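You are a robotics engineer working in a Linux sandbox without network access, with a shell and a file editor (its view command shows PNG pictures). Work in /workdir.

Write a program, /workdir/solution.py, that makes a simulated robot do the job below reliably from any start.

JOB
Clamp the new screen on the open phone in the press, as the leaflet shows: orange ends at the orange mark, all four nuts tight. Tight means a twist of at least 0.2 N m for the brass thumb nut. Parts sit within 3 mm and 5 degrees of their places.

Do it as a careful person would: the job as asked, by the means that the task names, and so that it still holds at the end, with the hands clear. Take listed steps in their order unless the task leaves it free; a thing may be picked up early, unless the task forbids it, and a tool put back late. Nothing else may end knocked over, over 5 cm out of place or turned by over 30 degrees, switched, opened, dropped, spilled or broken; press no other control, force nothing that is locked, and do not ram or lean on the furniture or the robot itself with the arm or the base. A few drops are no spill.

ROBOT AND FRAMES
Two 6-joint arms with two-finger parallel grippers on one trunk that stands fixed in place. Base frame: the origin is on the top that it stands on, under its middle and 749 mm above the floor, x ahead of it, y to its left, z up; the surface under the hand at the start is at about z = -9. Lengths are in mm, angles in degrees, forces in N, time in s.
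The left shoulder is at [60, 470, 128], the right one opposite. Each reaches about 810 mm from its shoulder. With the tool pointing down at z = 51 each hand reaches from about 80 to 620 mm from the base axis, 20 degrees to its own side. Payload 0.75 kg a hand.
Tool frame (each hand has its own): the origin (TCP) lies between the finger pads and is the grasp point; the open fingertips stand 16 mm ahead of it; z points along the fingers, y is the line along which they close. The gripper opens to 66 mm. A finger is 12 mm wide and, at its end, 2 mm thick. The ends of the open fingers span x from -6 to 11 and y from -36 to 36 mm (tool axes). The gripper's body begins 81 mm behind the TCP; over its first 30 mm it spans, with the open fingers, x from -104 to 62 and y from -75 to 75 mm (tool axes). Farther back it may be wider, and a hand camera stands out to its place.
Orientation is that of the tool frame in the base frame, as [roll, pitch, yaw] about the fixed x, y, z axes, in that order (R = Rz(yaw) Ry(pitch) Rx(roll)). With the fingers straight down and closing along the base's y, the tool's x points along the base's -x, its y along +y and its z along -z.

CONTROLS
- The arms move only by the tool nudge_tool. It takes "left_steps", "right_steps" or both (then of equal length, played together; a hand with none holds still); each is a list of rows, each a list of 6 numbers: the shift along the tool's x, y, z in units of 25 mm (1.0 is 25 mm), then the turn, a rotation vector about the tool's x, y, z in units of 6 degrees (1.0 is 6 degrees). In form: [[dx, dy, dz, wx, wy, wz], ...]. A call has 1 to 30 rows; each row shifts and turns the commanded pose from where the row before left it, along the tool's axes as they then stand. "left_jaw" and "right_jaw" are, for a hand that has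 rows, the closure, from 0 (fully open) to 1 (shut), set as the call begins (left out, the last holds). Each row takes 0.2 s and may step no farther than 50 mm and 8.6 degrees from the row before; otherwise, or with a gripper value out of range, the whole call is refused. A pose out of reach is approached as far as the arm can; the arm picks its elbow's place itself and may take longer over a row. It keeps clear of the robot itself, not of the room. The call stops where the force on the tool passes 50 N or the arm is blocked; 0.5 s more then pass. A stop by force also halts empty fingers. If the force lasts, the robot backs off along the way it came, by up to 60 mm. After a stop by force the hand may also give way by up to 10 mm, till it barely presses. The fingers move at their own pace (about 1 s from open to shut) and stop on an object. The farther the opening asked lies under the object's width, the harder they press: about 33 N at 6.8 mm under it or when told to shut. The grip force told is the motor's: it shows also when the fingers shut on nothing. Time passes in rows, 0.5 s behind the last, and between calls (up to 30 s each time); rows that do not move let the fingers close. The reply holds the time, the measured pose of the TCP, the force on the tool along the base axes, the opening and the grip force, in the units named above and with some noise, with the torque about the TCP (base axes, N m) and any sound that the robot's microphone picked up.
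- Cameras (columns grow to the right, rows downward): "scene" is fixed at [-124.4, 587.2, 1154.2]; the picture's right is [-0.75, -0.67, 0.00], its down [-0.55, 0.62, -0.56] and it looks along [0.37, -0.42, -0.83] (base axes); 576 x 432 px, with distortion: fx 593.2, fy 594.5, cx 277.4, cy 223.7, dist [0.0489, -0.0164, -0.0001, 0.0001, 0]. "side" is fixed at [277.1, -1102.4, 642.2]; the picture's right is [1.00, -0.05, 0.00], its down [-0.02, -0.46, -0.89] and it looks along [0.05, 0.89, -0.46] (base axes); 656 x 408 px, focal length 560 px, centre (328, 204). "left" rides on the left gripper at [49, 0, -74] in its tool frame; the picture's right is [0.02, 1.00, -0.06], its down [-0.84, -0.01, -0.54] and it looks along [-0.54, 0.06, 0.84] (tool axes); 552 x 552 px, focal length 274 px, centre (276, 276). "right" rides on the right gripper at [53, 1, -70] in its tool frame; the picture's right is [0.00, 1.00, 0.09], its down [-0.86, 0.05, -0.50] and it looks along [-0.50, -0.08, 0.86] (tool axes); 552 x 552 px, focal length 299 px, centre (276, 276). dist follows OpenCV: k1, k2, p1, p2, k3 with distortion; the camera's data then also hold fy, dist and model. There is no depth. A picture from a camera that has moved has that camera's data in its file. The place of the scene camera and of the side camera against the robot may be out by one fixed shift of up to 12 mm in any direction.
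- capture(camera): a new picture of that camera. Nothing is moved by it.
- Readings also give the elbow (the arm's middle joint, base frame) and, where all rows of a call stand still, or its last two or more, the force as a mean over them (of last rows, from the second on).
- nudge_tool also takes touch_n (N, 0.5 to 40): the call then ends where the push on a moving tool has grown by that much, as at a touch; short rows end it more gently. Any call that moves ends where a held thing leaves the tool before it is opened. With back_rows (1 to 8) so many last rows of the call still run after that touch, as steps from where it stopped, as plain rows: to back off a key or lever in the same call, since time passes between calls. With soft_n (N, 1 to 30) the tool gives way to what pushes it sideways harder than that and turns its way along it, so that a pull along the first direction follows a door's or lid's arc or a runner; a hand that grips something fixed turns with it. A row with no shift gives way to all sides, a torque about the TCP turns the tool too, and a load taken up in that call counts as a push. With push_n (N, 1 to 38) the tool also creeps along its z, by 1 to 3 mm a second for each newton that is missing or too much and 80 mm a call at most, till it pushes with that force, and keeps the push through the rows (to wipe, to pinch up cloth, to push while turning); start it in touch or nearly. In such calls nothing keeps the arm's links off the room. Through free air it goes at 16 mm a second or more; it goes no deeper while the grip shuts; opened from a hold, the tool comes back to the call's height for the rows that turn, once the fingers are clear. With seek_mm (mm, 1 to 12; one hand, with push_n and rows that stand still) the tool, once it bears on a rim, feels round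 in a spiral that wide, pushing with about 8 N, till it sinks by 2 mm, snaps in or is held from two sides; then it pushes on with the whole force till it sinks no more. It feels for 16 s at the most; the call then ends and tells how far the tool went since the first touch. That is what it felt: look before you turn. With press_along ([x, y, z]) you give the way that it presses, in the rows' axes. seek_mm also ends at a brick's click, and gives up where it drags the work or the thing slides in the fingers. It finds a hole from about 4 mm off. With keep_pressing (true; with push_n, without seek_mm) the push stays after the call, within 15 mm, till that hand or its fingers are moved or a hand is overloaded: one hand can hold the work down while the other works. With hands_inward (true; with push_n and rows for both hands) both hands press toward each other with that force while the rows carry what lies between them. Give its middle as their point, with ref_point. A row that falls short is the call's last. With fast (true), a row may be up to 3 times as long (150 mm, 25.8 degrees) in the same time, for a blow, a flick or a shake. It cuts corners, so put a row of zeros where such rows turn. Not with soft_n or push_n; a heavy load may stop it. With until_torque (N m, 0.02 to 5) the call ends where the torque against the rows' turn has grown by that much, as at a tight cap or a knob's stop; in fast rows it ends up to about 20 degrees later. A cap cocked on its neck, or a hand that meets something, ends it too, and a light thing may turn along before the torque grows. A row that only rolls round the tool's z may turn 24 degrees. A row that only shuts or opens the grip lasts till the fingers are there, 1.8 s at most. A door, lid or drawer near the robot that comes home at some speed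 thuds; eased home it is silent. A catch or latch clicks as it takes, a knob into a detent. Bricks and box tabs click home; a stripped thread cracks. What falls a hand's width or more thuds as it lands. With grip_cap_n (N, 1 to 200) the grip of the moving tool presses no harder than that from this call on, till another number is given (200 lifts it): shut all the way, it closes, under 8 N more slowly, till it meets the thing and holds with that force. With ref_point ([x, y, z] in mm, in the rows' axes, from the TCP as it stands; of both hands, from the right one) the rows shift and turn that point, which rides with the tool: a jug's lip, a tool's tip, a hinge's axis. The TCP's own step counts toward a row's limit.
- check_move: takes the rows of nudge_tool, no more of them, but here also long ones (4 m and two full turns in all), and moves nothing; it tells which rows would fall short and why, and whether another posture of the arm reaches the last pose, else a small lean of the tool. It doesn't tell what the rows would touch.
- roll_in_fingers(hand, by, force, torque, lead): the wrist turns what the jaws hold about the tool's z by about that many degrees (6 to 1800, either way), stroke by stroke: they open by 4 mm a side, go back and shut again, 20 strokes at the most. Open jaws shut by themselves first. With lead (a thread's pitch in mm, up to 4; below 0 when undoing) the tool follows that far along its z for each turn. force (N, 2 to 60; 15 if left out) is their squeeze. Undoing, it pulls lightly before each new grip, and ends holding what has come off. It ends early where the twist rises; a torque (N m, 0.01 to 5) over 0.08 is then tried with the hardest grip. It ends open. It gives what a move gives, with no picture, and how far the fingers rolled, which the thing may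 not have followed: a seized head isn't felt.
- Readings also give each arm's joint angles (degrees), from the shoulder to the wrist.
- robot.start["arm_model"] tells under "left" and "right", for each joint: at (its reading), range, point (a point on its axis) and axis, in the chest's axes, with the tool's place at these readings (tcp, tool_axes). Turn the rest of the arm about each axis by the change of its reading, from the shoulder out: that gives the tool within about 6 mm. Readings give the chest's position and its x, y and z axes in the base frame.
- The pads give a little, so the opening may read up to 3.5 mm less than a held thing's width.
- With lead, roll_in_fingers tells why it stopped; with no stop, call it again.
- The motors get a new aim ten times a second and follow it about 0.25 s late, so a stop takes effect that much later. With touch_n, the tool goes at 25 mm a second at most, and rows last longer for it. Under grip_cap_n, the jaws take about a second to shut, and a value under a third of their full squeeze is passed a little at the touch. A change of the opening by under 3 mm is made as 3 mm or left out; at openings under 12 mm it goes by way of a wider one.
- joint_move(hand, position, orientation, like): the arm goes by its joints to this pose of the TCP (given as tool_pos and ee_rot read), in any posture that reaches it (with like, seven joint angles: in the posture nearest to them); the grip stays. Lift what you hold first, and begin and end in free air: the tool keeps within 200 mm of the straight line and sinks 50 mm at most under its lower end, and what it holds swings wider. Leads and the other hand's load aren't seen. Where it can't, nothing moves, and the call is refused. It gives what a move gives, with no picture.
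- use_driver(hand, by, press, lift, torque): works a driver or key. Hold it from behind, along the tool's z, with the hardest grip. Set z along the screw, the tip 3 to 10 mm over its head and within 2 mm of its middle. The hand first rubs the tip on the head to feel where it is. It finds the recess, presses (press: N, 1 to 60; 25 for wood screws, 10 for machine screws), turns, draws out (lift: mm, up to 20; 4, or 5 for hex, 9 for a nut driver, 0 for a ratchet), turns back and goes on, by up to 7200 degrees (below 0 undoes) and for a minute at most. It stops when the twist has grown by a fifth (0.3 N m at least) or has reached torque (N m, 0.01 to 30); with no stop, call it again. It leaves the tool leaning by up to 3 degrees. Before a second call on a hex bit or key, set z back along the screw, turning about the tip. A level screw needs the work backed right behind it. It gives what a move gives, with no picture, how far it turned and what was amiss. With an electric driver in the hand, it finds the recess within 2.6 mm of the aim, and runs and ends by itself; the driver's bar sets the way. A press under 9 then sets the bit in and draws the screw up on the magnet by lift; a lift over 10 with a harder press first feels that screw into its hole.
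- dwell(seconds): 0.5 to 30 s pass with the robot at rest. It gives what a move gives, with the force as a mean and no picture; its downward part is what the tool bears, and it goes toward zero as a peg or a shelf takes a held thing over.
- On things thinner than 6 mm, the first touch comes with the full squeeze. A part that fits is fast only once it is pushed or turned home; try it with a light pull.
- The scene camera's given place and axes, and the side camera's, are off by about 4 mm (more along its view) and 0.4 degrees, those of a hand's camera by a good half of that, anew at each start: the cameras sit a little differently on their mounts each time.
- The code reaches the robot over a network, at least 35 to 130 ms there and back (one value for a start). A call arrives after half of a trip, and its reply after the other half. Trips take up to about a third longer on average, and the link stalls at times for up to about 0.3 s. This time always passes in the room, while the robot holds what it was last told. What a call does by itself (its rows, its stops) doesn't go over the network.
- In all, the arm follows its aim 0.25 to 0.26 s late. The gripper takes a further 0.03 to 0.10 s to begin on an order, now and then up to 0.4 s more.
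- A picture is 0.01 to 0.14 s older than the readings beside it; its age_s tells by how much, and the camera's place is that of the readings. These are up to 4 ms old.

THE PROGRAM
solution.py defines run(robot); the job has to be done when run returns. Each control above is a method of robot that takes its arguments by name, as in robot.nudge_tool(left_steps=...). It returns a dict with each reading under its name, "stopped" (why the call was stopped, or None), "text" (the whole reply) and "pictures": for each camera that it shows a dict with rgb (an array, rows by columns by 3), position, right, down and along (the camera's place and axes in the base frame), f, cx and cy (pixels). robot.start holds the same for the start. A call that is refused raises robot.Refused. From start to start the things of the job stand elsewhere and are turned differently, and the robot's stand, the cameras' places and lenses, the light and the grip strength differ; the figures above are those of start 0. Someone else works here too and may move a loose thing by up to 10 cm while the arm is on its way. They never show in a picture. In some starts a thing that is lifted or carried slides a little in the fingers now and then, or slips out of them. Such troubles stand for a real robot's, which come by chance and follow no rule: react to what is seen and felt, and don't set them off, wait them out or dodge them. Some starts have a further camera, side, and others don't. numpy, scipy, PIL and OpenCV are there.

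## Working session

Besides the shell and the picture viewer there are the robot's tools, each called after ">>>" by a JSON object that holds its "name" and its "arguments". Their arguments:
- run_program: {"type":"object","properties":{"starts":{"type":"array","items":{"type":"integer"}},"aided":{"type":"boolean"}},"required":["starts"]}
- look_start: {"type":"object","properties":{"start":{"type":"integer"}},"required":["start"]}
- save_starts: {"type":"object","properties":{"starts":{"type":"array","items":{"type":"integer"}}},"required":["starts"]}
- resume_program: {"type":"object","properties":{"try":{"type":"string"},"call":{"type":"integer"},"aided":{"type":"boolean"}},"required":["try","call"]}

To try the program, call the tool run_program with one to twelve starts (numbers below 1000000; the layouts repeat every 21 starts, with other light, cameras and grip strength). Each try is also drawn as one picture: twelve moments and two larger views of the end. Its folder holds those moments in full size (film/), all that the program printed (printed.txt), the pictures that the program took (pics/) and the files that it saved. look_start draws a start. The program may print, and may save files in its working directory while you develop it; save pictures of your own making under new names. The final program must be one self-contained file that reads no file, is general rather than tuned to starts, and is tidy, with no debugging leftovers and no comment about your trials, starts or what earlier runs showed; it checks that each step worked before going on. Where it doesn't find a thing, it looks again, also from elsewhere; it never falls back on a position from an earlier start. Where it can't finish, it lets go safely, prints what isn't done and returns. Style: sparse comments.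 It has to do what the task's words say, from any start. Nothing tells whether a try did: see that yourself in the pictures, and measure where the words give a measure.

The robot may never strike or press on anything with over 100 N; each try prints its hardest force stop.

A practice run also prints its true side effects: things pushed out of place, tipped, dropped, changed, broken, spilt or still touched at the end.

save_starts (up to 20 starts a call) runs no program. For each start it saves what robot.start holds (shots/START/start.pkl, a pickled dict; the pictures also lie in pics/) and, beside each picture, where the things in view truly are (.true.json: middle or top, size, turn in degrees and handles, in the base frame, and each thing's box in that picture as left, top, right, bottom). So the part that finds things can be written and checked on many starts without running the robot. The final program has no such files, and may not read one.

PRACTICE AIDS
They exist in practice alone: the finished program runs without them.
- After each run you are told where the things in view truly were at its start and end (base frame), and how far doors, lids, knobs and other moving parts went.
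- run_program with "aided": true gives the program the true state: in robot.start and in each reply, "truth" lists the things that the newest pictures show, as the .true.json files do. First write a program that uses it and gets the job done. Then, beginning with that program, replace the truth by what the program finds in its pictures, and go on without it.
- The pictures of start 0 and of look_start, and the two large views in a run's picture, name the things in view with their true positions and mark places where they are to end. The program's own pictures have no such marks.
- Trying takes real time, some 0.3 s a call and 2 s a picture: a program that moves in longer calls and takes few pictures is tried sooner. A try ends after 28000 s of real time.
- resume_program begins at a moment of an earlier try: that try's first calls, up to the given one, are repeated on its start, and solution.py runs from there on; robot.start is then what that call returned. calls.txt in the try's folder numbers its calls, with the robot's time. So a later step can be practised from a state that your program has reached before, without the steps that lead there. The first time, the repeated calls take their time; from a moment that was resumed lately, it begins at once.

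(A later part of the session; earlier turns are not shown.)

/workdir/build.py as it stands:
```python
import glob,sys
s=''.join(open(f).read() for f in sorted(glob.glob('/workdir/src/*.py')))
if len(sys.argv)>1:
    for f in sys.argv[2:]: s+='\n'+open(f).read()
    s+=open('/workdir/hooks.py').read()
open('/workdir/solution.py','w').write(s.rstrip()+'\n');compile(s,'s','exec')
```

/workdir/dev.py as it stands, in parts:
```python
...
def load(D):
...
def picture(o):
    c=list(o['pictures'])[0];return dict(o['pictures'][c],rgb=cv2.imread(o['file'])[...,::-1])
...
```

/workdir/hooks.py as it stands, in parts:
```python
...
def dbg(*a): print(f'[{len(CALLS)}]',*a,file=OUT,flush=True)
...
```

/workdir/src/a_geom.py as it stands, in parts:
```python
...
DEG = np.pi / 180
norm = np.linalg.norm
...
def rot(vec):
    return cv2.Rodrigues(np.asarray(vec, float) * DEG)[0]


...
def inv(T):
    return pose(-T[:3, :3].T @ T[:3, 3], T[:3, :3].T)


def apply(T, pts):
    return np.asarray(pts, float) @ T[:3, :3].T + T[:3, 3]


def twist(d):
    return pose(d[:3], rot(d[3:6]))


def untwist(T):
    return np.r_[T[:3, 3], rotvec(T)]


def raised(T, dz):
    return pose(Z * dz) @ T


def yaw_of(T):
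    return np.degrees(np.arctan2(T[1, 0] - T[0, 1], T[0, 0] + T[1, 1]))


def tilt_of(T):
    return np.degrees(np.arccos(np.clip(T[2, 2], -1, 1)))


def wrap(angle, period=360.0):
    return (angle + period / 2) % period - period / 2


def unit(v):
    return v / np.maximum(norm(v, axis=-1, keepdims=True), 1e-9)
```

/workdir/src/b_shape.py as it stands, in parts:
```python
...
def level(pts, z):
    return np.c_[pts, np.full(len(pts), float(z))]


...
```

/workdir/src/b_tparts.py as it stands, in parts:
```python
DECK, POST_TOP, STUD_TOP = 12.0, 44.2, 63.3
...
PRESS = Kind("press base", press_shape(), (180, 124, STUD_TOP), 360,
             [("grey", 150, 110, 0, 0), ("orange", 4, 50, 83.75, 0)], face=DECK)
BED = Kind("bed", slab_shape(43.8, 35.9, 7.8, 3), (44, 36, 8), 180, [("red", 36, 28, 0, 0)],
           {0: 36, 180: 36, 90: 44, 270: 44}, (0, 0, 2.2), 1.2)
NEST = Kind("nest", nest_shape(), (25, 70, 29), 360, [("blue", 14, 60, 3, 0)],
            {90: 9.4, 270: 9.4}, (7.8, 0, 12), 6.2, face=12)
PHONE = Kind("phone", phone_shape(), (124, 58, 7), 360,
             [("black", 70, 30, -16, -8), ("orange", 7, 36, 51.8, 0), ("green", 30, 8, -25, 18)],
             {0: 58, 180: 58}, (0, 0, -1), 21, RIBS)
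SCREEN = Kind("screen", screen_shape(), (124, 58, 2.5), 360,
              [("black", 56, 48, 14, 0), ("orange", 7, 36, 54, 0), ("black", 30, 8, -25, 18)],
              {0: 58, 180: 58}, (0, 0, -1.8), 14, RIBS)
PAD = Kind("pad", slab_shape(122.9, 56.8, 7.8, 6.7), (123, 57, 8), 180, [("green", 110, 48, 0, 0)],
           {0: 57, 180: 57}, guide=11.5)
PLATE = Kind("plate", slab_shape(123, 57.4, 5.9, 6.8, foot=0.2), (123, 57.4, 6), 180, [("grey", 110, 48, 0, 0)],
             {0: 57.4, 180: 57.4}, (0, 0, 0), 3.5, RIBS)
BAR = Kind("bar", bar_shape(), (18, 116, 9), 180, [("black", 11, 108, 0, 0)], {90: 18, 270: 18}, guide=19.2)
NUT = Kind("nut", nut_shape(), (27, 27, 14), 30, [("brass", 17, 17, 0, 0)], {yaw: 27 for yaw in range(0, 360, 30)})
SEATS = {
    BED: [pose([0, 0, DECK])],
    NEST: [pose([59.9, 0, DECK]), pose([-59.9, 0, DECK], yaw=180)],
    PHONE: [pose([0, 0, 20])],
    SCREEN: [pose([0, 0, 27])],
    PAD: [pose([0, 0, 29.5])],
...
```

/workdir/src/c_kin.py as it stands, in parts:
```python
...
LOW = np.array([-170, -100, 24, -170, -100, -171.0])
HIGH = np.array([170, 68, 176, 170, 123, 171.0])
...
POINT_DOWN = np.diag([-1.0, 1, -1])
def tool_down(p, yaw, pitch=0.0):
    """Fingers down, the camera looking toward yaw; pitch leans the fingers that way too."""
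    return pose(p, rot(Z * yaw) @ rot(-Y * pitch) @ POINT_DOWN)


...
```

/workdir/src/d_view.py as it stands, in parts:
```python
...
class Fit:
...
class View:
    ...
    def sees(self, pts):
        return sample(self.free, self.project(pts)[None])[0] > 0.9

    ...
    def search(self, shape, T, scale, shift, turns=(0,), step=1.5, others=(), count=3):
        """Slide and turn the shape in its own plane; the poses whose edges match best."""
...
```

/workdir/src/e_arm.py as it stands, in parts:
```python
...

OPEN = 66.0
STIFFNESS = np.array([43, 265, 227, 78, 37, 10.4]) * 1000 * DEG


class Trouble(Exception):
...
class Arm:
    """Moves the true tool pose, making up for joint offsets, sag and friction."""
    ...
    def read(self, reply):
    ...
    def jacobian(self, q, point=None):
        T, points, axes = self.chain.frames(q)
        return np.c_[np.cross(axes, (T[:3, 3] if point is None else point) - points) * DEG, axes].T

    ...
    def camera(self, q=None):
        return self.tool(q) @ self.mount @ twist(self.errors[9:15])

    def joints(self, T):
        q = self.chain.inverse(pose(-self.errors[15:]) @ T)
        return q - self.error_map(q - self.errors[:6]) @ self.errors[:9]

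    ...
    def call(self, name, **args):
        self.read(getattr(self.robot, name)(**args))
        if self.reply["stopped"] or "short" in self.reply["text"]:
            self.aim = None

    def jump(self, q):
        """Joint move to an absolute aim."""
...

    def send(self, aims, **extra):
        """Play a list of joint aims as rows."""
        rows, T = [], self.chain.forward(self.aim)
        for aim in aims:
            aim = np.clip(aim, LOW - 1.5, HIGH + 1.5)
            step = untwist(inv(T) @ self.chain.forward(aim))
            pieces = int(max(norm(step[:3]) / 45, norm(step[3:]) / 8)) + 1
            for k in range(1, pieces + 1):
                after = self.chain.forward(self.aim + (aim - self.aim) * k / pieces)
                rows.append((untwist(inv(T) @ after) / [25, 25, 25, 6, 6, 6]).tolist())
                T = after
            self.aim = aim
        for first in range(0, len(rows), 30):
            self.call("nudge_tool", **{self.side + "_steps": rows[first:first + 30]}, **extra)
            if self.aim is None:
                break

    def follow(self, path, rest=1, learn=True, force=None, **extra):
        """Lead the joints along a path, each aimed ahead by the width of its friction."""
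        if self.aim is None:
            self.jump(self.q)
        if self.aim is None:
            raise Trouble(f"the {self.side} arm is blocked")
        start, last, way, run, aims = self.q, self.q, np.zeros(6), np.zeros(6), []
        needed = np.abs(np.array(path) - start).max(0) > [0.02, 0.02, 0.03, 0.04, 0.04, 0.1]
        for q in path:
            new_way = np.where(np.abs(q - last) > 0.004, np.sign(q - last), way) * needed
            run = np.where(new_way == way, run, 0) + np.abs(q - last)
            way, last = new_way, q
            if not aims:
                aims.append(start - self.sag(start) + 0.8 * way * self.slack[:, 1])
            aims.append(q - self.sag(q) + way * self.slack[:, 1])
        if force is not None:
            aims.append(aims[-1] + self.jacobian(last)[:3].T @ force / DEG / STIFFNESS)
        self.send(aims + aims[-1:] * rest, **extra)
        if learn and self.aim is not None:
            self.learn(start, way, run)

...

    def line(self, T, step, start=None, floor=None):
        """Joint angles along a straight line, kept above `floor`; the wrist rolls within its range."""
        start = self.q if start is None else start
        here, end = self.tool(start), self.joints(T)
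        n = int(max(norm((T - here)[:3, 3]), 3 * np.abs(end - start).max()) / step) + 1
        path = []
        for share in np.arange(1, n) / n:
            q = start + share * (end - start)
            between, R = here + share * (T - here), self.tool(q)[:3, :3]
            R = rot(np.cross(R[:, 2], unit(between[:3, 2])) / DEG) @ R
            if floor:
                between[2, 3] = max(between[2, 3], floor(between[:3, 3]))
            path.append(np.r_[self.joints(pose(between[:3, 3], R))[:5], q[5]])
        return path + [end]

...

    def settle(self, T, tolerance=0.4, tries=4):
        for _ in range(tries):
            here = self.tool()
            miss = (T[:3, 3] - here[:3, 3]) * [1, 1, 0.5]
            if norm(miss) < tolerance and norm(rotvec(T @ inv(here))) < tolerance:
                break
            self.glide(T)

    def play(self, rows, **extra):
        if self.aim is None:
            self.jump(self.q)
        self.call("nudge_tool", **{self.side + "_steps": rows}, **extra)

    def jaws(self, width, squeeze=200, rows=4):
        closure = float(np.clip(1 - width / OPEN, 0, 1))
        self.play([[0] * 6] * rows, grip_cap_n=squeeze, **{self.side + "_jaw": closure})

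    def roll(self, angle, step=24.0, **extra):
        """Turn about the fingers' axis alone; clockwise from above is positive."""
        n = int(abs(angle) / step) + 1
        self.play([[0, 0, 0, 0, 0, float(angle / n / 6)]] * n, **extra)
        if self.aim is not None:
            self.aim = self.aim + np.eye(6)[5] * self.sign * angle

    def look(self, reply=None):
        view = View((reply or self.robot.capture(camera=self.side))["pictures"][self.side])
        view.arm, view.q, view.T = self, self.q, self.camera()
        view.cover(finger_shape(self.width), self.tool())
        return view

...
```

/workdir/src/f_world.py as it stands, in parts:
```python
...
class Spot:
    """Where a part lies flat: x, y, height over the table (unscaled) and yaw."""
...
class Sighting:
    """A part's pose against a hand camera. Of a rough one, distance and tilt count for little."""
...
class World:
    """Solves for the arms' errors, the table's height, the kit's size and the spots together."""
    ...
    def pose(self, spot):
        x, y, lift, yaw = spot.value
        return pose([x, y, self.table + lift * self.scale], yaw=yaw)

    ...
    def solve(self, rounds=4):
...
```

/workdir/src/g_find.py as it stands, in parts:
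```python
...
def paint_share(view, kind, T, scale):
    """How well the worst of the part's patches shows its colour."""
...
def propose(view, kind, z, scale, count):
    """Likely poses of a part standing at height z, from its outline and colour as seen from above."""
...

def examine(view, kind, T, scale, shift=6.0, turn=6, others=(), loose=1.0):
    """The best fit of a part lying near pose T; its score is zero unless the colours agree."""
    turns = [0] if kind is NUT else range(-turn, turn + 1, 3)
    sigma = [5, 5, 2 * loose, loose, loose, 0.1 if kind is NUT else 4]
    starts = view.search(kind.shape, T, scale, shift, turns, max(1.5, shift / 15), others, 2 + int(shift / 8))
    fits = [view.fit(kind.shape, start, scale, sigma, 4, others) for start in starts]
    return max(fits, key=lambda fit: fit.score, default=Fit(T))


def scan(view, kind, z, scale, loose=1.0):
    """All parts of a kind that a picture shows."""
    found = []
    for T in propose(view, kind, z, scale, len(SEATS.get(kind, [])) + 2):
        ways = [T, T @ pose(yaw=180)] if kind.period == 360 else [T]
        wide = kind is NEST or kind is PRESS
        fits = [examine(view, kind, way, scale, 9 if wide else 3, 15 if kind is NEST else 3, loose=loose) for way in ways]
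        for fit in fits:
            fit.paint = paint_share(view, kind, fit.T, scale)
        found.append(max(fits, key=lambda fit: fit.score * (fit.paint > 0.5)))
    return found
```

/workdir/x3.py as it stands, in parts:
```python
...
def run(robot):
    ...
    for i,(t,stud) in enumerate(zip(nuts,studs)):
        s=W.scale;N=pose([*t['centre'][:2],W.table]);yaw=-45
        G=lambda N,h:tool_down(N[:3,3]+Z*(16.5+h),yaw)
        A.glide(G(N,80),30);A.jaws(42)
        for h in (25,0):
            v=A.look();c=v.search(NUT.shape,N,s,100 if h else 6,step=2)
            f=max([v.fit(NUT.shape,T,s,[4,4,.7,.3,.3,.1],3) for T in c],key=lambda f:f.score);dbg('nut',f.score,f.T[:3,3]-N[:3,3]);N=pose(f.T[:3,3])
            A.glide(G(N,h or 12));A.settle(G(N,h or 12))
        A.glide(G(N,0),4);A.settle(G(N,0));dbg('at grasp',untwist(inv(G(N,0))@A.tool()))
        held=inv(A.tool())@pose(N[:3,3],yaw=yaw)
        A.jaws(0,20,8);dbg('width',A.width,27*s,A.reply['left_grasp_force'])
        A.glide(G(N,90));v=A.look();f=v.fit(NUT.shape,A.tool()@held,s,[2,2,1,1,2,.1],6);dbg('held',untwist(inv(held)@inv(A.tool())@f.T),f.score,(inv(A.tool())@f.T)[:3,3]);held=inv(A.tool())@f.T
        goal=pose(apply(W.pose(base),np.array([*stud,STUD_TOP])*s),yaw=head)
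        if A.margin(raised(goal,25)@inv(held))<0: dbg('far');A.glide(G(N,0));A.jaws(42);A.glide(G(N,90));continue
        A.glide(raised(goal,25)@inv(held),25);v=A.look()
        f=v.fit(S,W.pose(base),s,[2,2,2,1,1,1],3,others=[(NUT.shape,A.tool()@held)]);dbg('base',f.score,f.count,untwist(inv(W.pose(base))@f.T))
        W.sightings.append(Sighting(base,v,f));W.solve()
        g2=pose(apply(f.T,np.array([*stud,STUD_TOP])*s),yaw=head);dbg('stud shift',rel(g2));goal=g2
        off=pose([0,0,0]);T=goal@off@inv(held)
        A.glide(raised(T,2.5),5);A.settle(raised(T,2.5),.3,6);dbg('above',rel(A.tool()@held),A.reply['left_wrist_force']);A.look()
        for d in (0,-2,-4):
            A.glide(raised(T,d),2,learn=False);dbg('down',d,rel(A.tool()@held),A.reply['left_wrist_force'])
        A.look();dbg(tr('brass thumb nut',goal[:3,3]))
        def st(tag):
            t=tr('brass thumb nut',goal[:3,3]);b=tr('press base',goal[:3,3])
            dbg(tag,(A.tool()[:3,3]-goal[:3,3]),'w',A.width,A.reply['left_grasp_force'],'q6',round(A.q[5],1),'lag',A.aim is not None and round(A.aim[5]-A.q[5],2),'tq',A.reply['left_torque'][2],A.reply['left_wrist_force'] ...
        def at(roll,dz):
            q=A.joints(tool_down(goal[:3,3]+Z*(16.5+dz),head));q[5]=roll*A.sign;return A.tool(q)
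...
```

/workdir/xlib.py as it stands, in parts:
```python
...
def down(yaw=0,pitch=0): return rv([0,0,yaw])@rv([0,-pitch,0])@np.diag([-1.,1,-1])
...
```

```bash
cd /workdir && python3 - <<'E'
s=open('src/g_find.py').read()
i=s.index('def examine(')
s=s[:i]+'''def examine(view, kind, T, scale, shift=6.0, turn=6, others=(), loose=1.0):
    """The best fit of a part lying near pose T; `loose` frees its height and tilt."""
    turns = [0] if kind is NUT else range(-turn, turn + 1, 3)
    sigma = [5, 5, 2 * loose, loose, loose, 0.1 if kind is NUT else 4]
    starts = view.search(kind.shape, T, scale, shift, turns, max(1.0, shift / 15), others, 1 + int(shift / 6))
    fits = [view.fit(kind.shape, start, scale, sigma, 4, others) for start in starts]
    return max(fits, key=lambda fit: fit.score, default=Fit(T))


def share_in_view(view, kind, T, scale):
    grid = np.array(list(itertools.product(*[np.linspace(-0.5, 0.5, 5)] * 2)))
    return view.sees(apply(T, level(grid * kind.size[:2], kind.face) * scale)).mean()


def scan(view, kind, z, scale, loose=1.0):
    """Fits of all that looks like this kind of part in a picture, best first."""
    found = []
    for T in propose(view, kind, z, scale, len(SEATS.get(kind, [])) + 2):
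        turns = (0, 90) if kind is BED else (0, 180) if kind.period == 360 else (0,)
        for way in (T @ pose(yaw=turn) for turn in turns):
            if share_in_view(view, kind, way, scale) > 0.55 and (kind is PRESS or paint_share(view, kind, way, scale) > 0.3):
                fit = examine(view, kind, way, scale, 9 if kind in (NEST, PRESS) else 3, 15 if kind is NEST else 3, (), loose)
                if fit.score > 0.4 and paint_share(view, kind, fit.T, scale) > 0.6:
                    found.append(fit)
    return sorted(found, key=lambda fit: -fit.score)


def support(views, kind, T, scale):
    """How well all the pictures that should show a part at T agree with it."""
    total, weights = 0.0, 0.25
    for view in views:
        distance, share = norm(view.T[:3, 3] - T[:3, 3]), share_in_view(view, kind, T, scale)
        if distance < 520 and share > 0.7:
            fit = examine(view, kind, T, scale, 5, 0)
            weight = share * min(1, (380 / distance) ** 2)
            total += weight * fit.score * (0.3 + 0.7 * paint_share(view, kind, fit.T, scale))
            weights += weight
    return total / weights


def footprint_gap(kind, T, scale, pts):
    """Level distance of points from a part's outline; below zero they are inside."""
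    q = np.abs(apply(inv(pose(T[:3, 3], yaw=yaw_of(T))), pts)[..., :2]) - kind.size[:2] * scale / 2
    return norm(np.maximum(q, 0), axis=-1) + np.minimum(q.max(-1), 0)


'''
open('src/g_find.py','w').write(s)

s=open('src/e_arm.py').read()
s=s.replace('''OPEN = 66.0
''','''OPEN = 66.0
FRONT = 430.0  # the hand roams freely only this side of the leaflet
''')
s=s.replace('''        if self.reply["stopped"] or "short" in self.reply["text"]:
            self.aim = None
''','''        if self.reply["stopped"] or "short" in self.reply["text"]:
            self.aim = None
            raise Trouble(f"the {self.side} arm stopped ({self.reply['stopped'] or 'out of reach'})")
''')
s=s.replace('''            self.call("nudge_tool", **{self.side + "_steps": rows[first:first + 30]}, **extra)
            if self.aim is None:
                break
''','''            self.call("nudge_tool", **{self.side + "_steps": rows[first:first + 30]})
''').replace("def send(self, aims, **extra):","def send(self, aims):")
s=s.replace("def follow(self, path, rest=1, learn=True, force=None, **extra):","def follow(self, path, rest=1, learn=True):")
s=s.replace('''        if self.aim is None:
            raise Trouble(f"the {self.side} arm is blocked")
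''','')
s=s.replace('''        if force is not None:
            aims.append(aims[-1] + self.jacobian(last)[:3].T @ force / DEG / STIFFNESS)
        self.send(aims + aims[-1:] * rest, **extra)
        if learn and self.aim is not None:
''','''        self.send(aims + aims[-1:] * rest)
        if learn:
''').replace("STIFFNESS = np.array([43, 265, 227, 78, 37, 10.4]) * 1000 * DEG\n","")
i=s.index('    def line(');j=s.index('    def settle(')
s=s[:i]+'''    def within_reach(self, T):
        """The pose, with the fingers leaning away from the shoulder if that is needed to get there."""
        across = np.cross(unit((T[:3, 3] - self.chain.shoulder) * [1, 1, 0]), Z)
        for lean in range(25):
            leaning = pose(T[:3, 3], rot(across * lean) @ T[:3, :3])
            if self.joints(leaning)[2] > LOW[2] + 0.5:
                break
        return leaning

    def nearby(self, T, q):
        """Joint angles for T that keep the wrist's roll close to that in q."""
        new = self.joints(T)
        new[5] = np.clip(q[5] + wrap(new[5] - q[5]), LOW[5], HIGH[5])
        return new

    def line(self, start, end, step, detour=None):
        """Joint angles that take the tool along a straight line, or the detour of it."""
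        a, b = self.tool(start), self.tool(end)
        n = int(max(norm((b - a)[:3, 3]), 3 * np.abs(end - start).max()) / step) + 1
        path = []
        for share in np.arange(1, n) / n:
            q = start + share * (end - start)
            between, R = a + share * (b - a), self.tool(q)[:3, :3]
            R = rot(np.cross(R[:, 2], unit(between[:3, 2])) / DEG) @ R
            p = detour(between[:3, 3]) if detour else between[:3, 3]
            path.append(np.r_[self.joints(pose(p, R))[:5], q[5]])
        return path + [end]

    def glide(self, T, step=12.0, **options):
        self.follow(self.line(self.q, self.nearby(T, self.q), step), **options)

    def travel(self, T, floor, step=25.0):
        """Go anywhere: above floor(point), clear of the robot, and straight in and out beside the leaflet."""
        def detour(p):
            p = np.array([min(p[0], FRONT), p[1], p[2]])
            for centre, radius in ((self.chain.shoulder, 225), (0 * Z, 190)):
                out = (p - centre) * [1, 1, 0]
                p += unit(out) * max(0, radius - norm(out))
            return np.r_[p[:2], max(p[2], floor(p))]

        ends = self.q, self.joints(T)
        gates = [self.nearby(self.within_reach(pose(detour(self.tool(q)[:3, 3]), self.tool(q)[:3, :3])), q) for q in ends]
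        self.follow(self.line(ends[0], gates[0], step) + self.line(*gates, step, detour) + self.line(gates[1], ends[1], step))

'''+s[j:]
s=s.replace('''    def roll(self, angle, step=24.0, **extra):''','''    def roll(self, angle, step=24.0, rest=0):''').replace('''        self.play([[0, 0, 0, 0, 0, float(angle / n / 6)]] * n, **extra)
        if self.aim is not None:
            self.aim = self.aim + np.eye(6)[5] * self.sign * angle
''','''        self.play([[0, 0, 0, 0, 0, float(angle / n / 6)]] * n + [[0] * 6] * rest)
        self.aim = self.aim + np.eye(6)[5] * self.sign * angle

    def rolled(self):
        return self.sign * self.q[5]
''')
open('src/e_arm.py','w').write(s)
E
cat > src/h_plan.py <<'E'
# ---------------------------------------------------------------- choosing grips

PITCHES = (0, 8, -8, 15, -15, 22, -22, 30, -30)
LEAFLET_X, LEAFLET_SLOPE = 470.0, 0.7
HOVER = STUD_TOP + 14


class Part:
    def __init__(self, kind, T):
        self.kind, self.T = kind, T
        self.seat = None
        self.failed = []


class Way:
    """An arm, its grip (the tool's pose in the part's frame) and the pose to bring the part to."""

    def __init__(self, cost=np.inf, arm=None, grip=None, width=0.0, goal=None, key=None):
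        self.cost, self.arm, self.grip, self.width, self.goal, self.key = cost, arm, grip, width, goal, key


def hand_points(opening):
    """Points on the fingers and under the gripper's body, in the tool frame."""
    pts = []
    for up, across, out in itertools.product(np.linspace(0, 1, 16), np.linspace(0, 1, 6), (0, 0.5, 1)):
        pts.append([-5 - 15 * up + across * (16 + 32 * up), opening / 2 + out * (2 + 21 * up), 15.5 - 75 * up])
    pts += itertools.product(range(-30, 31, 15), range(0, 76, 15), [-75])
    pts += itertools.product(range(-105, 76, 15), (0, 15, 30), [-78])
    pts += itertools.product((40, 55, 70), (0, 20), [-62])
    return np.vstack([pts, np.multiply(pts, [1, -1, 1])])


def opening_for(width):
    return min(OPEN, width + 14)


class Planner:
    def __init__(self, world, things):
        self.world, self.things, self.scale = world, things, world.scale
        self.known = {}

    def grip(self, part, yaw, pitch):
        T = tool_down(0 * Z, yaw, pitch) @ pose([-2, 0, -10.5])
        tips = part.kind.tips * self.scale
        if abs(part.T[2, 3] - self.world.table - part.kind.lift * self.scale) > 3:
            tips[2] = max(tips[2], 0.5)
        return pose(tips - Z * apply(T, [[-2, 0, 14.8], [9, 0, 14.8]])[:, 2].min()) @ T

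    def stance(self, arm, T, rise, opening, part):
        """The cost of having the tool at T and rising from there."""
        key = (arm, part, T.round(1).tobytes(), opening)
        if key not in self.known:
            margin = min(arm.margin(T), arm.margin(raised(T, rise)))
            self.known[key] = np.inf if margin < 0.4 else max(0, 12 - margin) + self.crowding(arm, T, opening, part)
        return self.known[key]

    def crowding(self, arm, T, opening, part):
        body, pts = apply(T, -140 * Z)[:2], apply(T, hand_points(opening))
        out = body - arm.chain.shoulder[:2]
        gap = min([thing.kind.shape.distance(apply(inv(thing.T), pts) / self.scale) for thing in self.things
                   if thing is not part and norm((thing.T - T)[:2, 3]) < 230], default=99)
        beyond = (pts[:, 0] - LEAFLET_SLOPE * (pts[:, 2] - self.world.table)).max() - max(LEAFLET_X, T[0, 3] + 10)
        return (3 * max(0, 178 + 30 * abs(unit(out) @ T[:2, 1]) - norm(out)) + 0.5 * max(0, 160 - norm(body))
                + 0.4 * max(0, beyond) + 4 * np.clip(4 - gap, 0, 10))

    def landing(self, arm, part, goal, grip, width):
        T = goal @ grip
        if part.kind is NUT and goal[2, 3] > self.world.table + 30:
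            lean = tilt_of(arm.within_reach(T) @ pose(R=POINT_DOWN))
            T = arm.within_reach(T)
            if lean > 6.5 or arm.sign * arm.joints(T)[5] > 20:
                return np.inf
            outward = unit((goal - self.things[0].T)[:2, 3])
            return 4 * lean + 3 + 3 * outward @ T[:2, 0] + self.stance(arm, T, 0, width + 10, part)
        rise = max(40, self.world.table + HOVER * self.scale - goal[2, 3])
        return self.stance(arm, T, rise, min(OPEN, width + 7), part)

    def best_way(self, part, goal):
        best, kind = Way(), part.kind
        for pitch, arm, (yaw, width) in itertools.product(PITCHES, self.world.arms, kind.grips.items()):
            cost = abs(pitch) + sum(20 * (arm, yaw, pitch).__eq__(key) + 5 * (arm, pitch).__eq__(key[::2]) for key in part.failed)
            if cost >= best.cost:
                continue
            grip, width = self.grip(part, yaw, pitch), width * self.scale
            cost += self.stance(arm, part.T @ grip, 50, opening_for(width), part)
            for turn in range(0, 360, kind.period):
                if cost < best.cost:
                    total = cost + self.landing(arm, part, goal @ pose(yaw=turn), grip, width)
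                    if total < best.cost:
                        best = Way(total, arm, grip, width, goal @ pose(yaw=turn), (arm, yaw, pitch))
        return best

    def free_spots(self, part, keep_off):
        """Places on the table with room round them, the roomiest first."""
        grid = level(list(itertools.product(range(160, 411, 15), range(-200, 401, 15))), self.world.table)
        gaps = [footprint_gap(thing.kind, thing.T, self.scale, grid) for thing in self.things if thing is not part]
        gaps += [norm(grid[:, :2] - p[:2], axis=1) - 115 for p in keep_off]
        gaps += [norm(grid[:, :2] - arm.chain.shoulder[:2], axis=1) - 190 for arm in self.world.arms]
        room, spots = np.min(gaps, 0) - norm(part.kind.size[:2]) / 2, []
        for i in np.argsort(-room):
            if room[i] > 12 and all(norm(grid[i] - spot) > 50 for spot in spots):
                spots.append(grid[i])
        return spots

    def best_stopover(self, part, goal, keep_off):
        """The way to a free spot from which the part can be taken on to its goal."""
        best, start, failed = Way(), part.T, part.failed
        for spot, yaw in itertools.product(self.free_spots(part, keep_off), range(0, part.kind.period, 90)):
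            if best.cost < 8:
                break
            first = self.best_way(part, pose(spot, yaw=yaw))
            if first.cost < best.cost - 5:
                part.T, part.failed = first.goal, []
                first.cost += self.best_way(part, goal).cost
                part.T, part.failed = start, failed
                best = min(best, first, key=lambda way: way.cost)
        return best


E
cat > src/i_job.py <<'E'
# ---------------------------------------------------------------- the job

SURVEY = {  # x, y, z, yaw, pitch
    "right": [(200, -200, 240, 0, 0), (270, -260, 240, -85, 0), (330, -250, 240, 0, 0), (410, -160, 230, 0, 15),
              (380, -20, 230, 10, 10), (270, -60, 220, 60, 5)],
    "left": [(420, 330, 230, 0, 20), (350, 400, 240, 0, 0), (260, 380, 240, -45, -10), (110, 250, 240, -90, -10),
             (150, 180, 240, -70, 5), (240, 220, 240, 0, 0), (380, 150, 230, 0, 10), (280, 100, 220, -60, 5)]}
BASE_VIEWS = [(0, 0, 230), (0, 25, 200), (80, 12, 210), (-80, 12, 210), (-150, 25, 200)]  # turn, lean, distance
SQUEEZE = 20


class Lost(Trouble):
    """A part is not where it was."""


class Moved(Trouble):
    """A part was seen in a new place."""


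class Job:
    def __init__(self, robot):
        self.arms = [Arm(robot, "right"), Arm(robot, "left")]
        self.world = World(self.arms)
        self.arm = self.spot = self.held = self.load = None
        self.parts, self.rest = [], []

    @property
    def scale(self):
        return self.world.scale

    @property
    def base(self):
        return self.world.pose(self.spot)

    def seat_pose(self, kind, index):
        seat = SEATS[kind][index]
        return self.base @ pose(seat[:3, 3] * self.scale, seat[:3, :3])

    def of_kind(self, kind):
        return [part for part in self.parts if part.kind is kind]

    def things(self):
        return [Part(PRESS, self.base)] + self.parts

    def in_the_way(self, T, skip=None):
        """The parts that may hide something at T."""
        return [(part.kind.shape, self.arm.tool() @ self.held if part is self.load else part.T) for part in self.parts
                if part is not skip and (part is self.load or norm((part.T - T)[:2, 3]) < 110)]

    # ---- moving about

    def floor(self, p, hang=17.0):
        """The lowest safe height of the tool over a point."""
        gap = footprint_gap(PRESS, self.base, self.scale, p) if self.spot else 0
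        return self.world.table + hang + np.interp(gap, [85, 130], [88, 48]) * self.scale

    def park(self, arm):
        arm.travel(tool_down([300, -470 * arm.sign, 230], 0), self.floor, 40)

    def use(self, arm):
        if arm is not self.arm:
            self.park(self.arms[1 - self.arms.index(arm)])
            self.arm = arm

    def view_of(self, point, turn, lean, distance):
        """A picture of a point from a side and distance; None if the arm cannot take it."""
        arm = self.arm
        out = unit((point - arm.chain.shoulder) * [1, 1, 0])
        upright = tool_down(point, np.degrees(np.arctan2(out[1], out[0])) + turn)[:3, :3]
        for extra in range(0, 40, 4):
            R = rot(np.cross(out, Z) * (lean + extra)) @ upright
            T = pose(point - R @ (arm.mount[:3, 3] + np.array([-0.33, 0, 0.94]) * distance), R)
            T[0, 3] = min(T[0, 3], FRONT)
            if arm.margin(T) > 3:
                try:
                    arm.travel(T, self.floor, 40)
                except Trouble:
                    break
                return arm.look()
        return None

    # ---- seeing what is where

    def look_around(self):
        views = []
        for arm in sorted(self.arms, key=lambda arm: arm is not self.arm):
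            self.use(arm)
            arm.jaws(OPEN)
            for x, y, z, yaw, pitch in SURVEY[arm.side]:
                shift = np.random.uniform(-1, 1, 2) * 20 * bool(self.parts)
                try:
                    arm.travel(tool_down([x, y, z + shift[0]], yaw + shift[1], pitch), self.floor, 40)
                except Trouble:
                    continue
                views.append(arm.look())
        return views

    def find_base(self, views):
        fits = [fit for view in views for fit in scan(view, PRESS, self.world.table, self.scale, 5)]
        if not fits:
            raise Trouble("the press base was not found")
        T = max(fits, key=lambda fit: fit.score * fit.count).T
        self.spot = Spot(*T[:2, 3], 0, yaw_of(T))

    def calibrate(self):
        """Look at the base from several sides with each arm, to learn where the hands truly are."""
        for arm in sorted(self.arms, key=lambda arm: arm is not self.arm):
            self.use(arm)
            for attempt in range(3):
                seen = []
                for turn, lean, distance in BASE_VIEWS:
                    view = self.view_of(self.base[:3, 3] + 15 * Z, turn + 20 * attempt, lean, distance)
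                    fit = examine(view, PRESS, self.base, self.scale, 30, 9, loose=4) if view else Fit(None)
                    dbg('calib', arm.side, round(fit.score, 2))
                    if fit.score > 0.42:
                        seen.append(Sighting(self.spot, view, view.fit(PRESS.shape, fit.T, self.scale, [5, 5, 8, 4, 4, 4], 2)))
                        self.world.sightings.append(seen[-1])
                        self.world.solve()
                    elif view and scan(view, PRESS, self.world.table, self.scale, 5):
                        self.find_base([view])
                dbg('misfit', np.array([s.misfit for s in seen]), self.world.table, self.scale)
                if sum(sighting.misfit < 25 and sighting.spot is self.spot for sighting in seen) >= 4:
                    break
                self.world.sightings = [sighting for sighting in self.world.sightings if sighting not in seen]
                self.spot = Spot(*self.spot.value)
            else:
                raise Trouble(f"the {arm.side} camera gives no steady view of the base")

    def take_stock(self, views):
        """Find all the parts that are not yet in the press."""
        for view in views:
            view.T = view.arm.camera(view.q)
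        self.parts = [part for part in self.parts if part.seat is not None]
        for kind, seats in SEATS.items():
            if len(self.of_kind(kind)) == len(seats):
                continue
            z, guesses = self.world.table + kind.lift * self.scale, []
            for fit in sorted((fit for view in views for fit in scan(view, kind, z, self.scale)), key=lambda fit: -fit.score * fit.count):
                T = pose([*fit.T[:2, 3], z], yaw=yaw_of(fit.T))
                if all(norm((T - other)[:2, 3]) > 7 or abs(wrap(yaw_of(inv(T) @ other), kind.period)) > 20 for other in guesses):
                    guesses.append(T)
            rated = sorted(((support(views, kind, T, self.scale), T) for T in guesses), key=lambda item: -item[0])
            dbg('stock', kind.name, *[f'{a:.2f}@{T[0, 3]:.0f},{T[1, 3]:.0f},{yaw_of(T):.0f}' for a, T in rated[:8]])
            for rating, T in rated:
                apart = all(footprint_gap(thing.kind, thing.T, self.scale, T[:3, 3]) > min(kind.size[:2]) / 2 - 6 for thing in self.things())
                if rating > 0.4 and apart and -345 < T[1, 3] < 510 and len(self.of_kind(kind)) < len(seats):
                    self.parts.append(Part(kind, T))
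        self.rest = self.rest or [part.T[:3, 3] for part in self.parts if part.kind.lift]

    def locate(self, part):
        """Bring a part's pose up to date from a new picture."""
        view, kind = self.arm.look(), part.kind
        best = examine(view, kind, part.T, self.scale, 7, 6, self.in_the_way(part.T, part), 0.5 + 0.05 * kind.lift)
        first = best.score
        if best.score < 0.6:
            taken = [other for other in self.things() if other is not part]
            for fit in scan(view, kind, part.T[2, 3], self.scale, 0.5):
                if (fit.score > best.score + 0.05 and norm((fit.T - part.T)[:2, 3]) < 130
                        and all(footprint_gap(other.kind, other.T, self.scale, fit.T[:3, 3]) > 0 for other in taken)):
                    best = fit
        change = untwist(inv(part.T) @ best.T)
        dbg('locate', kind.name, round(first, 2), round(best.score, 2), round(best.count), change)
        if best.score < 0.35:
            raise Lost(f"the {kind.name} is not where it was")
        turn = 0 if kind is NUT else wrap(yaw_of(best.T) - yaw_of(part.T), kind.period)
        part.T = pose(best.T[:3, 3], yaw=yaw_of(part.T) + turn)
        if norm(change[:2]) > 14 or abs(turn) > 10:
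            raise Moved(f"the {kind.name} has been moved")

    def track_base(self, view, anew=True):
        """Measure the loose base again, as this arm sees it from here."""
        others = self.in_the_way(self.base)
        fit = examine(view, PRESS, self.base, self.scale, 3, 0, others)
        if fit.score < 0.5:
            fit = max(fit, examine(view, PRESS, self.base, self.scale, 18, 12, others), key=lambda fit: fit.score)
        change = untwist(inv(self.base) @ fit.T)
        dbg('base', round(fit.score, 2), round(fit.count), change)
        if fit.score < 0.33:
            raise Lost("the press base is not where it was")
        before = self.base
        if anew or norm(change[:2]) > 1.5 or abs(change[5]) > 0.7:
            self.spot = Spot(*fit.T[:2, 3], 0, yaw_of(fit.T))
        self.world.sightings.append(Sighting(self.spot, view, fit))
        self.world.solve(3)
        view.T = self.arm.camera()
        for part in self.parts:
            if part.seat is not None:
                part.T = self.base @ inv(before) @ part.T

    def track_load(self, view):
        """Measure how the part sits in the fingers."""
        kind, tool = self.load.kind, self.arm.tool()
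        pivot, expected = tool @ pose([2, 0, 10.5]), tool @ self.held
        others = [(PRESS.shape, self.base)] + self.in_the_way(expected, self.load)
        fit = view.fit(kind.shape, expected, self.scale, [2, 1.5, 1, 1, 1.5, 0.1 if kind is NUT else 1.5], 6, others, pivot=pivot)
        first = fit.score
        if fit.score < 0.5:
            for swing in (0, 6, -6, 14, -14):
                swung = pivot @ twist([0, 0, 0, 0, swing, 0]) @ inv(pivot) @ expected
                for start in view.search(kind.shape, swung, self.scale, 10, step=1, others=others, count=2):
                    other = view.fit(kind.shape, start, self.scale, [4, 2, 4, 2, 6, 0.1 if kind is NUT else 2], 6, others, pivot=pivot)
                    if other.score > fit.score + 0.05:
                        fit = other
        dbg('load', round(first, 2), round(fit.score, 2), round(fit.count), untwist(inv(pivot) @ fit.T @ inv(expected) @ pivot), self.arm.width)
        if fit.score < 0.25:
            raise Trouble(f"the {kind.name} cannot be made out in the hand")
        self.held = inv(tool) @ fit.T

    def track(self, anew=False):
        view = self.arm.look()
        self.track_base(view, anew)
        self.track_load(view)

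    # ---- taking and placing

    def pick(self, part, way):
        arm = way.arm
        self.use(arm)
        arm.jaws(OPEN, rows=1)
        clear = (part.kind.size[2] - part.kind.tips[2]) * self.scale + 4

        def above(height):
            return arm.within_reach(part.T @ way.grip @ pose(-Z * height))

        arm.travel(above(105), self.floor, 30)
        self.locate(part)
        arm.glide(above(clear + 30), 20)
        self.locate(part)
        arm.jaws(opening_for(way.width), rows=1)
        for _ in range(3):
            aimed = above(clear)
            arm.glide(aimed)
            arm.settle(aimed, 0.7, 2)
            self.locate(part)
            if norm((above(clear) - arm.tool())[:2, 3]) < 1.6:
                break
        arm.glide(above(0), 5)
        arm.settle(above(0), 0.7, 1)
        dbg('at grasp', untwist(inv(above(0)) @ arm.tool()), arm.reply[arm.side + '_wrist_force'])
        arm.jaws(0, SQUEEZE, 7)
        dbg('width', arm.width, round(way.width, 1))
        if not way.width - 5.5 < arm.width < way.width + 2.5:
            raise Trouble(f"the grip missed the {part.kind.name}")
        self.load, self.held = part, inv(arm.tool()) @ part.T
        part.seat = None
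        arm.glide(arm.within_reach(raised(arm.tool(), max(50, self.carry_floor(part.T[:3, 3]) - arm.tool()[2, 3]))), 10)
        self.track_load(arm.look())

    def carry_floor(self, p):
        return self.floor(p, max(17, self.held[2, 3]))

    def bring(self, goal, step=12.0, **options):
        self.arm.glide(self.arm.within_reach(goal @ inv(self.held)), step, **options)

    def carry_over(self, goal, height):
        self.arm.travel(self.arm.within_reach(raised(goal, height) @ inv(self.held)), self.carry_floor, 20)

    def miss(self, goal):
        return untwist(inv(goal) @ self.arm.tool() @ self.held)

    def let_go(self):
        arm = self.arm
        if self.load:
            self.load.T = arm.tool() @ self.held
        self.load = None
        arm.jaws(arm.width + 8)
        self.withdraw()

    def withdraw(self):
        here = self.arm.tool()
        height = max(20, self.floor(here[:3, 3]) - here[2, 3])
        self.arm.glide(self.arm.within_reach(here @ pose(-Z * height)), 10)

    def set_down(self, goal):
        self.carry_over(goal, 50)
        self.track_load(self.arm.look())
        self.bring(raised(goal, 5))
        self.bring(raised(goal, -1), 3, learn=False)
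        self.let_go()

    def wiggle(self, goal, radius):
        """Circle the held part round a pose while it bears down."""
        arm, path = self.arm, []
        for k in range(17):
            swing = pose(rot(Z * 45 * k) @ X * radius * (k < 16), yaw=0.5 * radius * np.sin(k * np.pi / 8))
            path.append(arm.nearby(arm.within_reach(goal @ swing @ inv(self.held)), arm.q))
        arm.follow(path, learn=False)

    def line_up(self, goal, height):
        """Hold the part a little above its seat, true to the base as last seen."""
        self.bring(raised(goal(), height + 1), 8)
        self.track()
        self.arm.settle(self.arm.within_reach(raised(goal(), height) @ inv(self.held)), 0.35, 6)
        dbg('lined up', self.miss(goal()))

    def insert(self, part, index, way):
        kind, guide = part.kind, part.kind.guide * self.scale
        turn = pose(yaw=kind.period * round(yaw_of(inv(self.seat_pose(kind, index)) @ way.goal) / kind.period))

        def goal():
            return self.seat_pose(kind, index) @ turn

        def seated(height):
            miss = self.miss(goal())
            return miss[2] < height + 2 and norm(miss[3:5]) < 2.5

        self.carry_over(goal(), self.world.table + HOVER * self.scale - goal()[2, 3])
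        self.track(True)
        bottom = 1.5 if kind is SCREEN else 0.0
        for attempt in range(4):
            self.line_up(goal, guide + 3)
            for height in sorted({max(bottom, guide - 7), bottom}, reverse=True):
                self.bring(raised(goal(), height - 1), 2.5, learn=False)
                dbg('down', height, self.miss(goal()), self.arm.reply[self.arm.side + '_wrist_force'])
                self.track()
                if not seated(height):
                    self.wiggle(raised(goal(), height - 1), 1.2 + 0.5 * attempt)
                    self.track()
                    dbg('wiggled', self.miss(goal()))
                if not seated(height):
                    break
            else:
                dbg('release', self.miss(goal()))
                self.let_go()
                return self.confirm(part, index, goal)
        raise Trouble(f"the {kind.name} does not go into its seat")

    def confirm(self, part, index, goal):
        self.arm.jaws(OPEN, rows=3)
        view = self.arm.look()
        self.track_base(view, False)
        others = [(PRESS.shape, self.base)] + self.in_the_way(part.T, part)
        fit = examine(view, part.kind, goal(), self.scale, 3, 3, others)
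        miss = untwist(inv(goal()) @ fit.T)
        dbg('CONFIRM', part.kind.name, round(fit.score, 2), miss, true_miss(part.kind, index))
        part.T = pose(fit.T[:3, 3], yaw=yaw_of(fit.T))
        if fit.score < 0.3 or norm(miss[:3]) > 2.7 or norm(miss[3:]) > 3.5:
            raise Trouble(f"the {part.kind.name} does not sit right")
        part.T[2, 3], part.seat = goal()[2, 3], index

    # ---- nuts

    def screw_on(self, nut, index, way):
        arm = self.arm

        def goal():
            return pose(self.seat_pose(NUT, index)[:3, 3], way.goal[:3, :3])

        self.carry_over(goal(), 22)
        self.track(True)
        for attempt in range(4):
            self.line_up(goal, 2.5)
            self.bring(raised(goal(), -4.5), 1.5, learn=False)
            dbg('nut down', self.miss(goal()), true_miss(NUT, index))
            if self.miss(goal())[2] > -1.4:
                self.wiggle(raised(goal(), -4.5), 1.2 + 0.4 * attempt)
                dbg('wiggled', self.miss(goal()), true_miss(NUT, index))
            if self.miss(goal())[2] < -1.4 + 0.4 * attempt:
                break
        else:
            raise Trouble("the nut does not go onto its stud")
        arm.roll(160 - arm.rolled(), 12)
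        nut.T, self.load = raised(goal(), -3), None
        self.tighten(nut, index)

    def regrip(self, nut, index, depth, squeeze):
        """Let go, wind the wrist back, look where the stud is and take the nut again."""
        arm, width = self.arm, NUT.size[0] * self.scale
        arm.jaws(width + 12, rows=2)
        arm.roll(-160 - arm.rolled())
        nut.T = raised(self.seat_pose(NUT, index), -depth)
        T = tool_down(nut.T[:3, 3] + 16.5 * Z, yaw_of(arm.tool() @ pose(R=POINT_DOWN)))
        arm.settle(arm.within_reach(T @ pose(-2 * X * (squeeze > SQUEEZE))), 0.8, 2)
        arm.jaws(0, squeeze)
        dbg('regrip', arm.width, round(depth, 1), true_miss(NUT, index))
        if abs(arm.width - width + 1.5) > 3.5:
            raise Trouble("the nut is not on its stud")

    def twist_nut(self, nut, angle):
        """Turn about the stud and return the torque that meets the wrist."""
        arm = self.arm
        self.heading -= angle
        steps = np.linspace(angle, 0, int(angle / 7) + 2)[1:]
        poses = [tool_down(nut.T[:3, 3] + 16.5 * Z, self.heading + step) @ pose(-2 * X) for step in steps]
        arm.follow([arm.nearby(arm.within_reach(T), arm.q) for T in poses], rest=3, learn=False)
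        return arm.reply[arm.side + "_torque"][2]

    def tighten(self, nut, index):
        arm, turned = self.arm, 0.0
        for stroke in range(14):
            firm = stroke >= 3
            self.regrip(nut, index, min(3.5 + turned / 360, 8.5), 200 if firm else SQUEEZE)
            if not firm:
                arm.roll(320)
                turned += 320
                continue
            self.heading, log = yaw_of(arm.tool() @ pose(R=POINT_DOWN)), []
            while arm.rolled() < 105:
                turned += 20
                log.append(self.twist_nut(nut, 20))
                if log[-1] > 0.22:
                    torques = sorted(self.twist_nut(nut, 5) for _ in range(8))
                    dbg('tight?', turned, log, torques, arm.width, true_miss(NUT, index))
                    if torques[-2] > 0.3:
                        nut.seat = index
                        arm.jaws(arm.width + 12)
                        return self.withdraw()
            dbg('stroke', log)
        raise Trouble("the nut does not get tight")

    # ---- the order of work

    def next_move(self, kind):
        """Match the loose parts of a kind to its free seats; the hardest pair goes first."""
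        loose = [part for part in self.of_kind(kind) if part.seat is None]
        free = [i for i in range(len(SEATS[kind])) if all(part.seat != i for part in self.of_kind(kind))]
        if not loose:
            raise Lost(f"a {kind.name} was not found")
        planner = Planner(self.world, self.things())
        ways = {(part, i): planner.best_way(part, self.seat_pose(kind, i)) for part in loose for i in free}
        pairs = min((list(zip(loose, order)) for order in itertools.permutations(free)),
                    key=lambda pairs: sum(min(ways[pair].cost, 70) for pair in pairs))
        part, index = min(pairs, key=lambda pair: ways[pair].cost)
        way = ways[part, index]
        if way.cost > 45:
            stopover = planner.best_stopover(part, self.seat_pose(kind, index), self.rest)
            dbg('stopover', way.cost, stopover.cost)
            if stopover.cost + 25 < way.cost:
                return part, None, stopover
        if way.arm is None:
            raise Trouble(f"the {kind.name} is out of reach")
        return part, index, way

    def move_one(self, kind):
        part, index, way = self.next_move(kind)
        dbg('=== MOVE', kind.name, part.T[:3, 3], index, way.arm.side, way.key[1:], round(way.cost, 1), SPY.t)
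        try:
            self.pick(part, way)
            if index is None:
                self.set_down(way.goal)
            elif kind is NUT:
                self.screw_on(part, index, way)
            else:
                self.insert(part, index, way)
        except (Lost, Moved):
            raise
        except Trouble:
            part.failed.append(way.key)
            raise

    def back_off(self):
        """Get the hand empty and clear after something went wrong."""
        if self.load and self.arm.width < 4:
            self.load = None
        if not self.load:
            return self.let_go()
        self.arm.glide(self.arm.within_reach(raised(self.arm.tool(), 45)))
        spots = Planner(self.world, self.things()).free_spots(self.load, self.rest)
        goals = [pose(spot, yaw=yaw_of(self.arm.tool() @ self.held) + turn) for spot in spots for turn in (0, 60, -60)]
        self.set_down(max(goals, key=lambda goal: min(15, self.arm.margin(raised(goal, 50) @ inv(self.held)))))

    def install(self, kind):
        setbacks = 0
        while sum(part.seat is not None for part in self.of_kind(kind)) < len(SEATS[kind]):
            try:
                self.move_one(kind)
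            except Trouble as trouble:
                dbg('TROUBLE', trouble)
                setbacks += 1
                self.back_off()
                if setbacks > 3 + len(SEATS[kind]):
                    raise
                if isinstance(trouble, Lost):
                    self.take_stock(self.look_around())

    def work(self):
        views = self.look_around()
        self.find_base(views)
        self.calibrate()
        self.take_stock(views)
        for kind in SEATS:
            self.install(kind)


def run(robot):
    job = Job(robot)
    try:
        job.work()
    except Trouble as trouble:
        print("Not done:", trouble)
    job.park(job.arm)
E
cat >> hooks.py <<'E'
TN={PRESS:'press base',NEST:'blue end nest',BED:'red bed block',PHONE:'open phone body',SCREEN:'new screen',PAD:'green rubber pad',PLATE:'pressure plate',BAR:'black cross bar',NUT:'brass thumb nut'}
def true_miss(kind,index):
    tr=SPY.truth or [];b=[t for t in tr if t['name']=='press base'];c=[t for t in tr if t['name']==TN[kind]]
    if not b or not c: return ''
    tp=lambda t:pose([*t['centre'][:2],t['foot_top_z'][0]],yaw=t['yaw']);S=SEATS[kind][index];s=b[0]['size'][0]/180
    G=tp(b[0])@pose(S[:3,3]*s,S[:3,:3]);t=min(c,key=lambda t:norm(tp(t)[:3,3]-G[:3,3]));d=untwist(inv(G)@tp(t))
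    return f"TRUE {d[:3].round(1)} yaw {d[5]:.0f} tilt {t.get('tilt')} base {b[0]['centre'][:2]} {b[0]['yaw']}"
E
python3 build.py dev && echo ok
```

```text
ok
```

>>> {"name": "run_program", "arguments": {"starts": [0,7], "aided": true}}

```text
start 0: the program ran to its end; ended at 1553 s after 806 calls; force stops 0; side effects: none; picture: runs/016_start0/film.png
truly, at the start (base frame, mm): press base middle [345.0, -33.0, 23.0], turned -67.0 degrees; blue end nest middle [196.0, 8.0, 5.0], turned 150.0 degrees; blue end nest middle [338.0, 141.0, 5.0], turned -86.0 degrees; red bed block middle [477.0, 190.0, -5.0], turned -119.0 degrees; open phone body middle [267.0, -284.0, 5.0], turned -102.0 degrees; new screen middle [364.0, -268.0, 3.0], turned 102.0 degrees; green rubber pad middle [494.0, -65.0, -5.0], turned -88.0 degrees; pressure plate middle [447.0, -253.0, 5.0], turned -63.0 degrees; black cross bar middle [190.0, -86.0, -5.0], turned -125.0 degrees; black cross bar middle [441.0, 337.0, -5.0], turned 180.0 degrees; brass thumb nut middle [209.0, 168.0, -2.0], turned 140.0 degrees; brass thumb nut middle [116.0, 207.0, -2.0], turned 150.0 degrees; brass thumb nut middle [251.0, 194.0, -2.0], turned -6.0 degrees; brass thumb nut middle [406.0, 194.0, -2.0], turned -175.0 degrees; leaflet middle [643.0, -13.0, 132.0], turned -85.0 degrees; ribbed rest middle [360.0, -269.0, -4.0], turned -79.0 degrees
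truly, at the end (base frame, mm): press base middle [345.0, -32.0, 23.0], turned -67.0 degrees; blue end nest middle [369.0, -87.0, 19.0], turned -67.0 degrees; blue end nest middle [322.0, 23.0, 19.0], turned 113.0 degrees; red bed block middle [345.0, -32.0, 9.0], turned 113.0 degrees; open phone body middle [345.0, -32.0, 16.0], turned -67.0 degrees; new screen middle [346.0, -31.0, 21.0], turned -67.0 degrees; green rubber pad middle [346.0, -31.0, 26.0], turned 113.0 degrees; pressure plate middle [345.0, -31.0, 33.0], turned -67.0 degrees; black cross bar middle [360.0, -68.0, 42.0], turned 113.0 degrees; black cross bar middle [331.0, 2.0, 42.0], turned 113.0 degrees; brass thumb nut middle [317.0, -86.0, 53.0], turned -149.0 degrees; brass thumb nut middle [374.0, 21.0, 53.0], turned 7.0 degrees; brass thumb nut middle [287.0, -16.0, 53.0], turned 88.0 degrees; brass thumb nut middle [404.0, -49.0, 53.0], turned -76.0 degrees; silver shield can middle [275.0, -501.0, 4.0], turned -78.0 degrees; brown link board middle [333.0, -530.0, 3.0], turned -78.0 degrees

start 7: the program ran to its end; ended at 396 s after 222 calls; force stops 0; side effects: none; picture: runs/016_start7/film.png
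truly, at the start (base frame, mm): press base middle [272.0, 36.0, 27.0], turned -152.0 degrees; blue end nest middle [47.0, 150.0, 10.0], turned -14.0 degrees; blue end nest middle [529.0, 275.0, 10.0], turned -82.0 degrees; red bed block middle [397.0, 98.0, -1.0], turned 150.0 degrees; open phone body middle [264.0, -217.0, 10.0], turned -107.0 degrees; new screen middle [350.0, -229.0, 8.0], turned -99.0 degrees; green rubber pad middle [468.0, -40.0, -1.0], turned -93.0 degrees; pressure plate middle [443.0, -237.0, 10.0], turned -70.0 degrees; black cross bar middle [381.0, -65.0, 0.0], turned -166.0 degrees; black cross bar middle [450.0, 188.0, 0.0], turned 7.0 degrees; brass thumb nut middle [331.0, 258.0, 2.0], turned -41.0 degrees; brass thumb nut middle [158.0, 362.0, 2.0], turned -143.0 degrees; brass thumb nut middle [393.0, 202.0, 2.0], turned 126.0 degrees; brass thumb nut middle [223.0, 263.0, 2.0], turned -176.0 degrees; ribbed rest middle [352.0, -227.0, 1.0], turned -96.0 degrees; frame glue carton middle [651.0, 336.0, 41.0], turned -64.0 degrees
truly, at the end (base frame, mm): press base middle [272.0, 36.0, 27.0], turned -152.0 degrees; blue end nest middle [219.0, 7.0, 24.0], turned -152.0 degrees; blue end nest middle [326.0, 64.0, 24.0], turned 28.0 degrees; red bed block middle [273.0, 36.0, 14.0], turned -152.0 degrees; open phone body middle [273.0, 36.0, 21.0], turned -152.0 degrees; new screen middle [340.0, -171.0, 6.0], turned -104.0 degrees; green rubber pad middle [468.0, -40.0, -1.0], turned -93.0 degrees; pressure plate middle [443.0, -237.0, 10.0], turned -70.0 degrees; black cross bar middle [381.0, -65.0, 0.0], turned -166.0 degrees; black cross bar middle [450.0, 188.0, 0.0], turned 7.0 degrees; brass thumb nut middle [331.0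, 258.0, 2.0], turned -41.0 degrees; brass thumb nut middle [158.0, 362.0, 2.0], turned -143.0 degrees; brass thumb nut middle [393.0, 202.0, 2.0], turned 126.0 degrees; brass thumb nut middle [223.0, 263.0, 2.0], turned -176.0 degrees; brown link board middle [303.0, -428.0, 7.0], turned -114.0 degrees; green main board middle [350.0, -498.0, 8.0], turned -114.0 degrees
Not done: the screen cannot be made out in the hand
```

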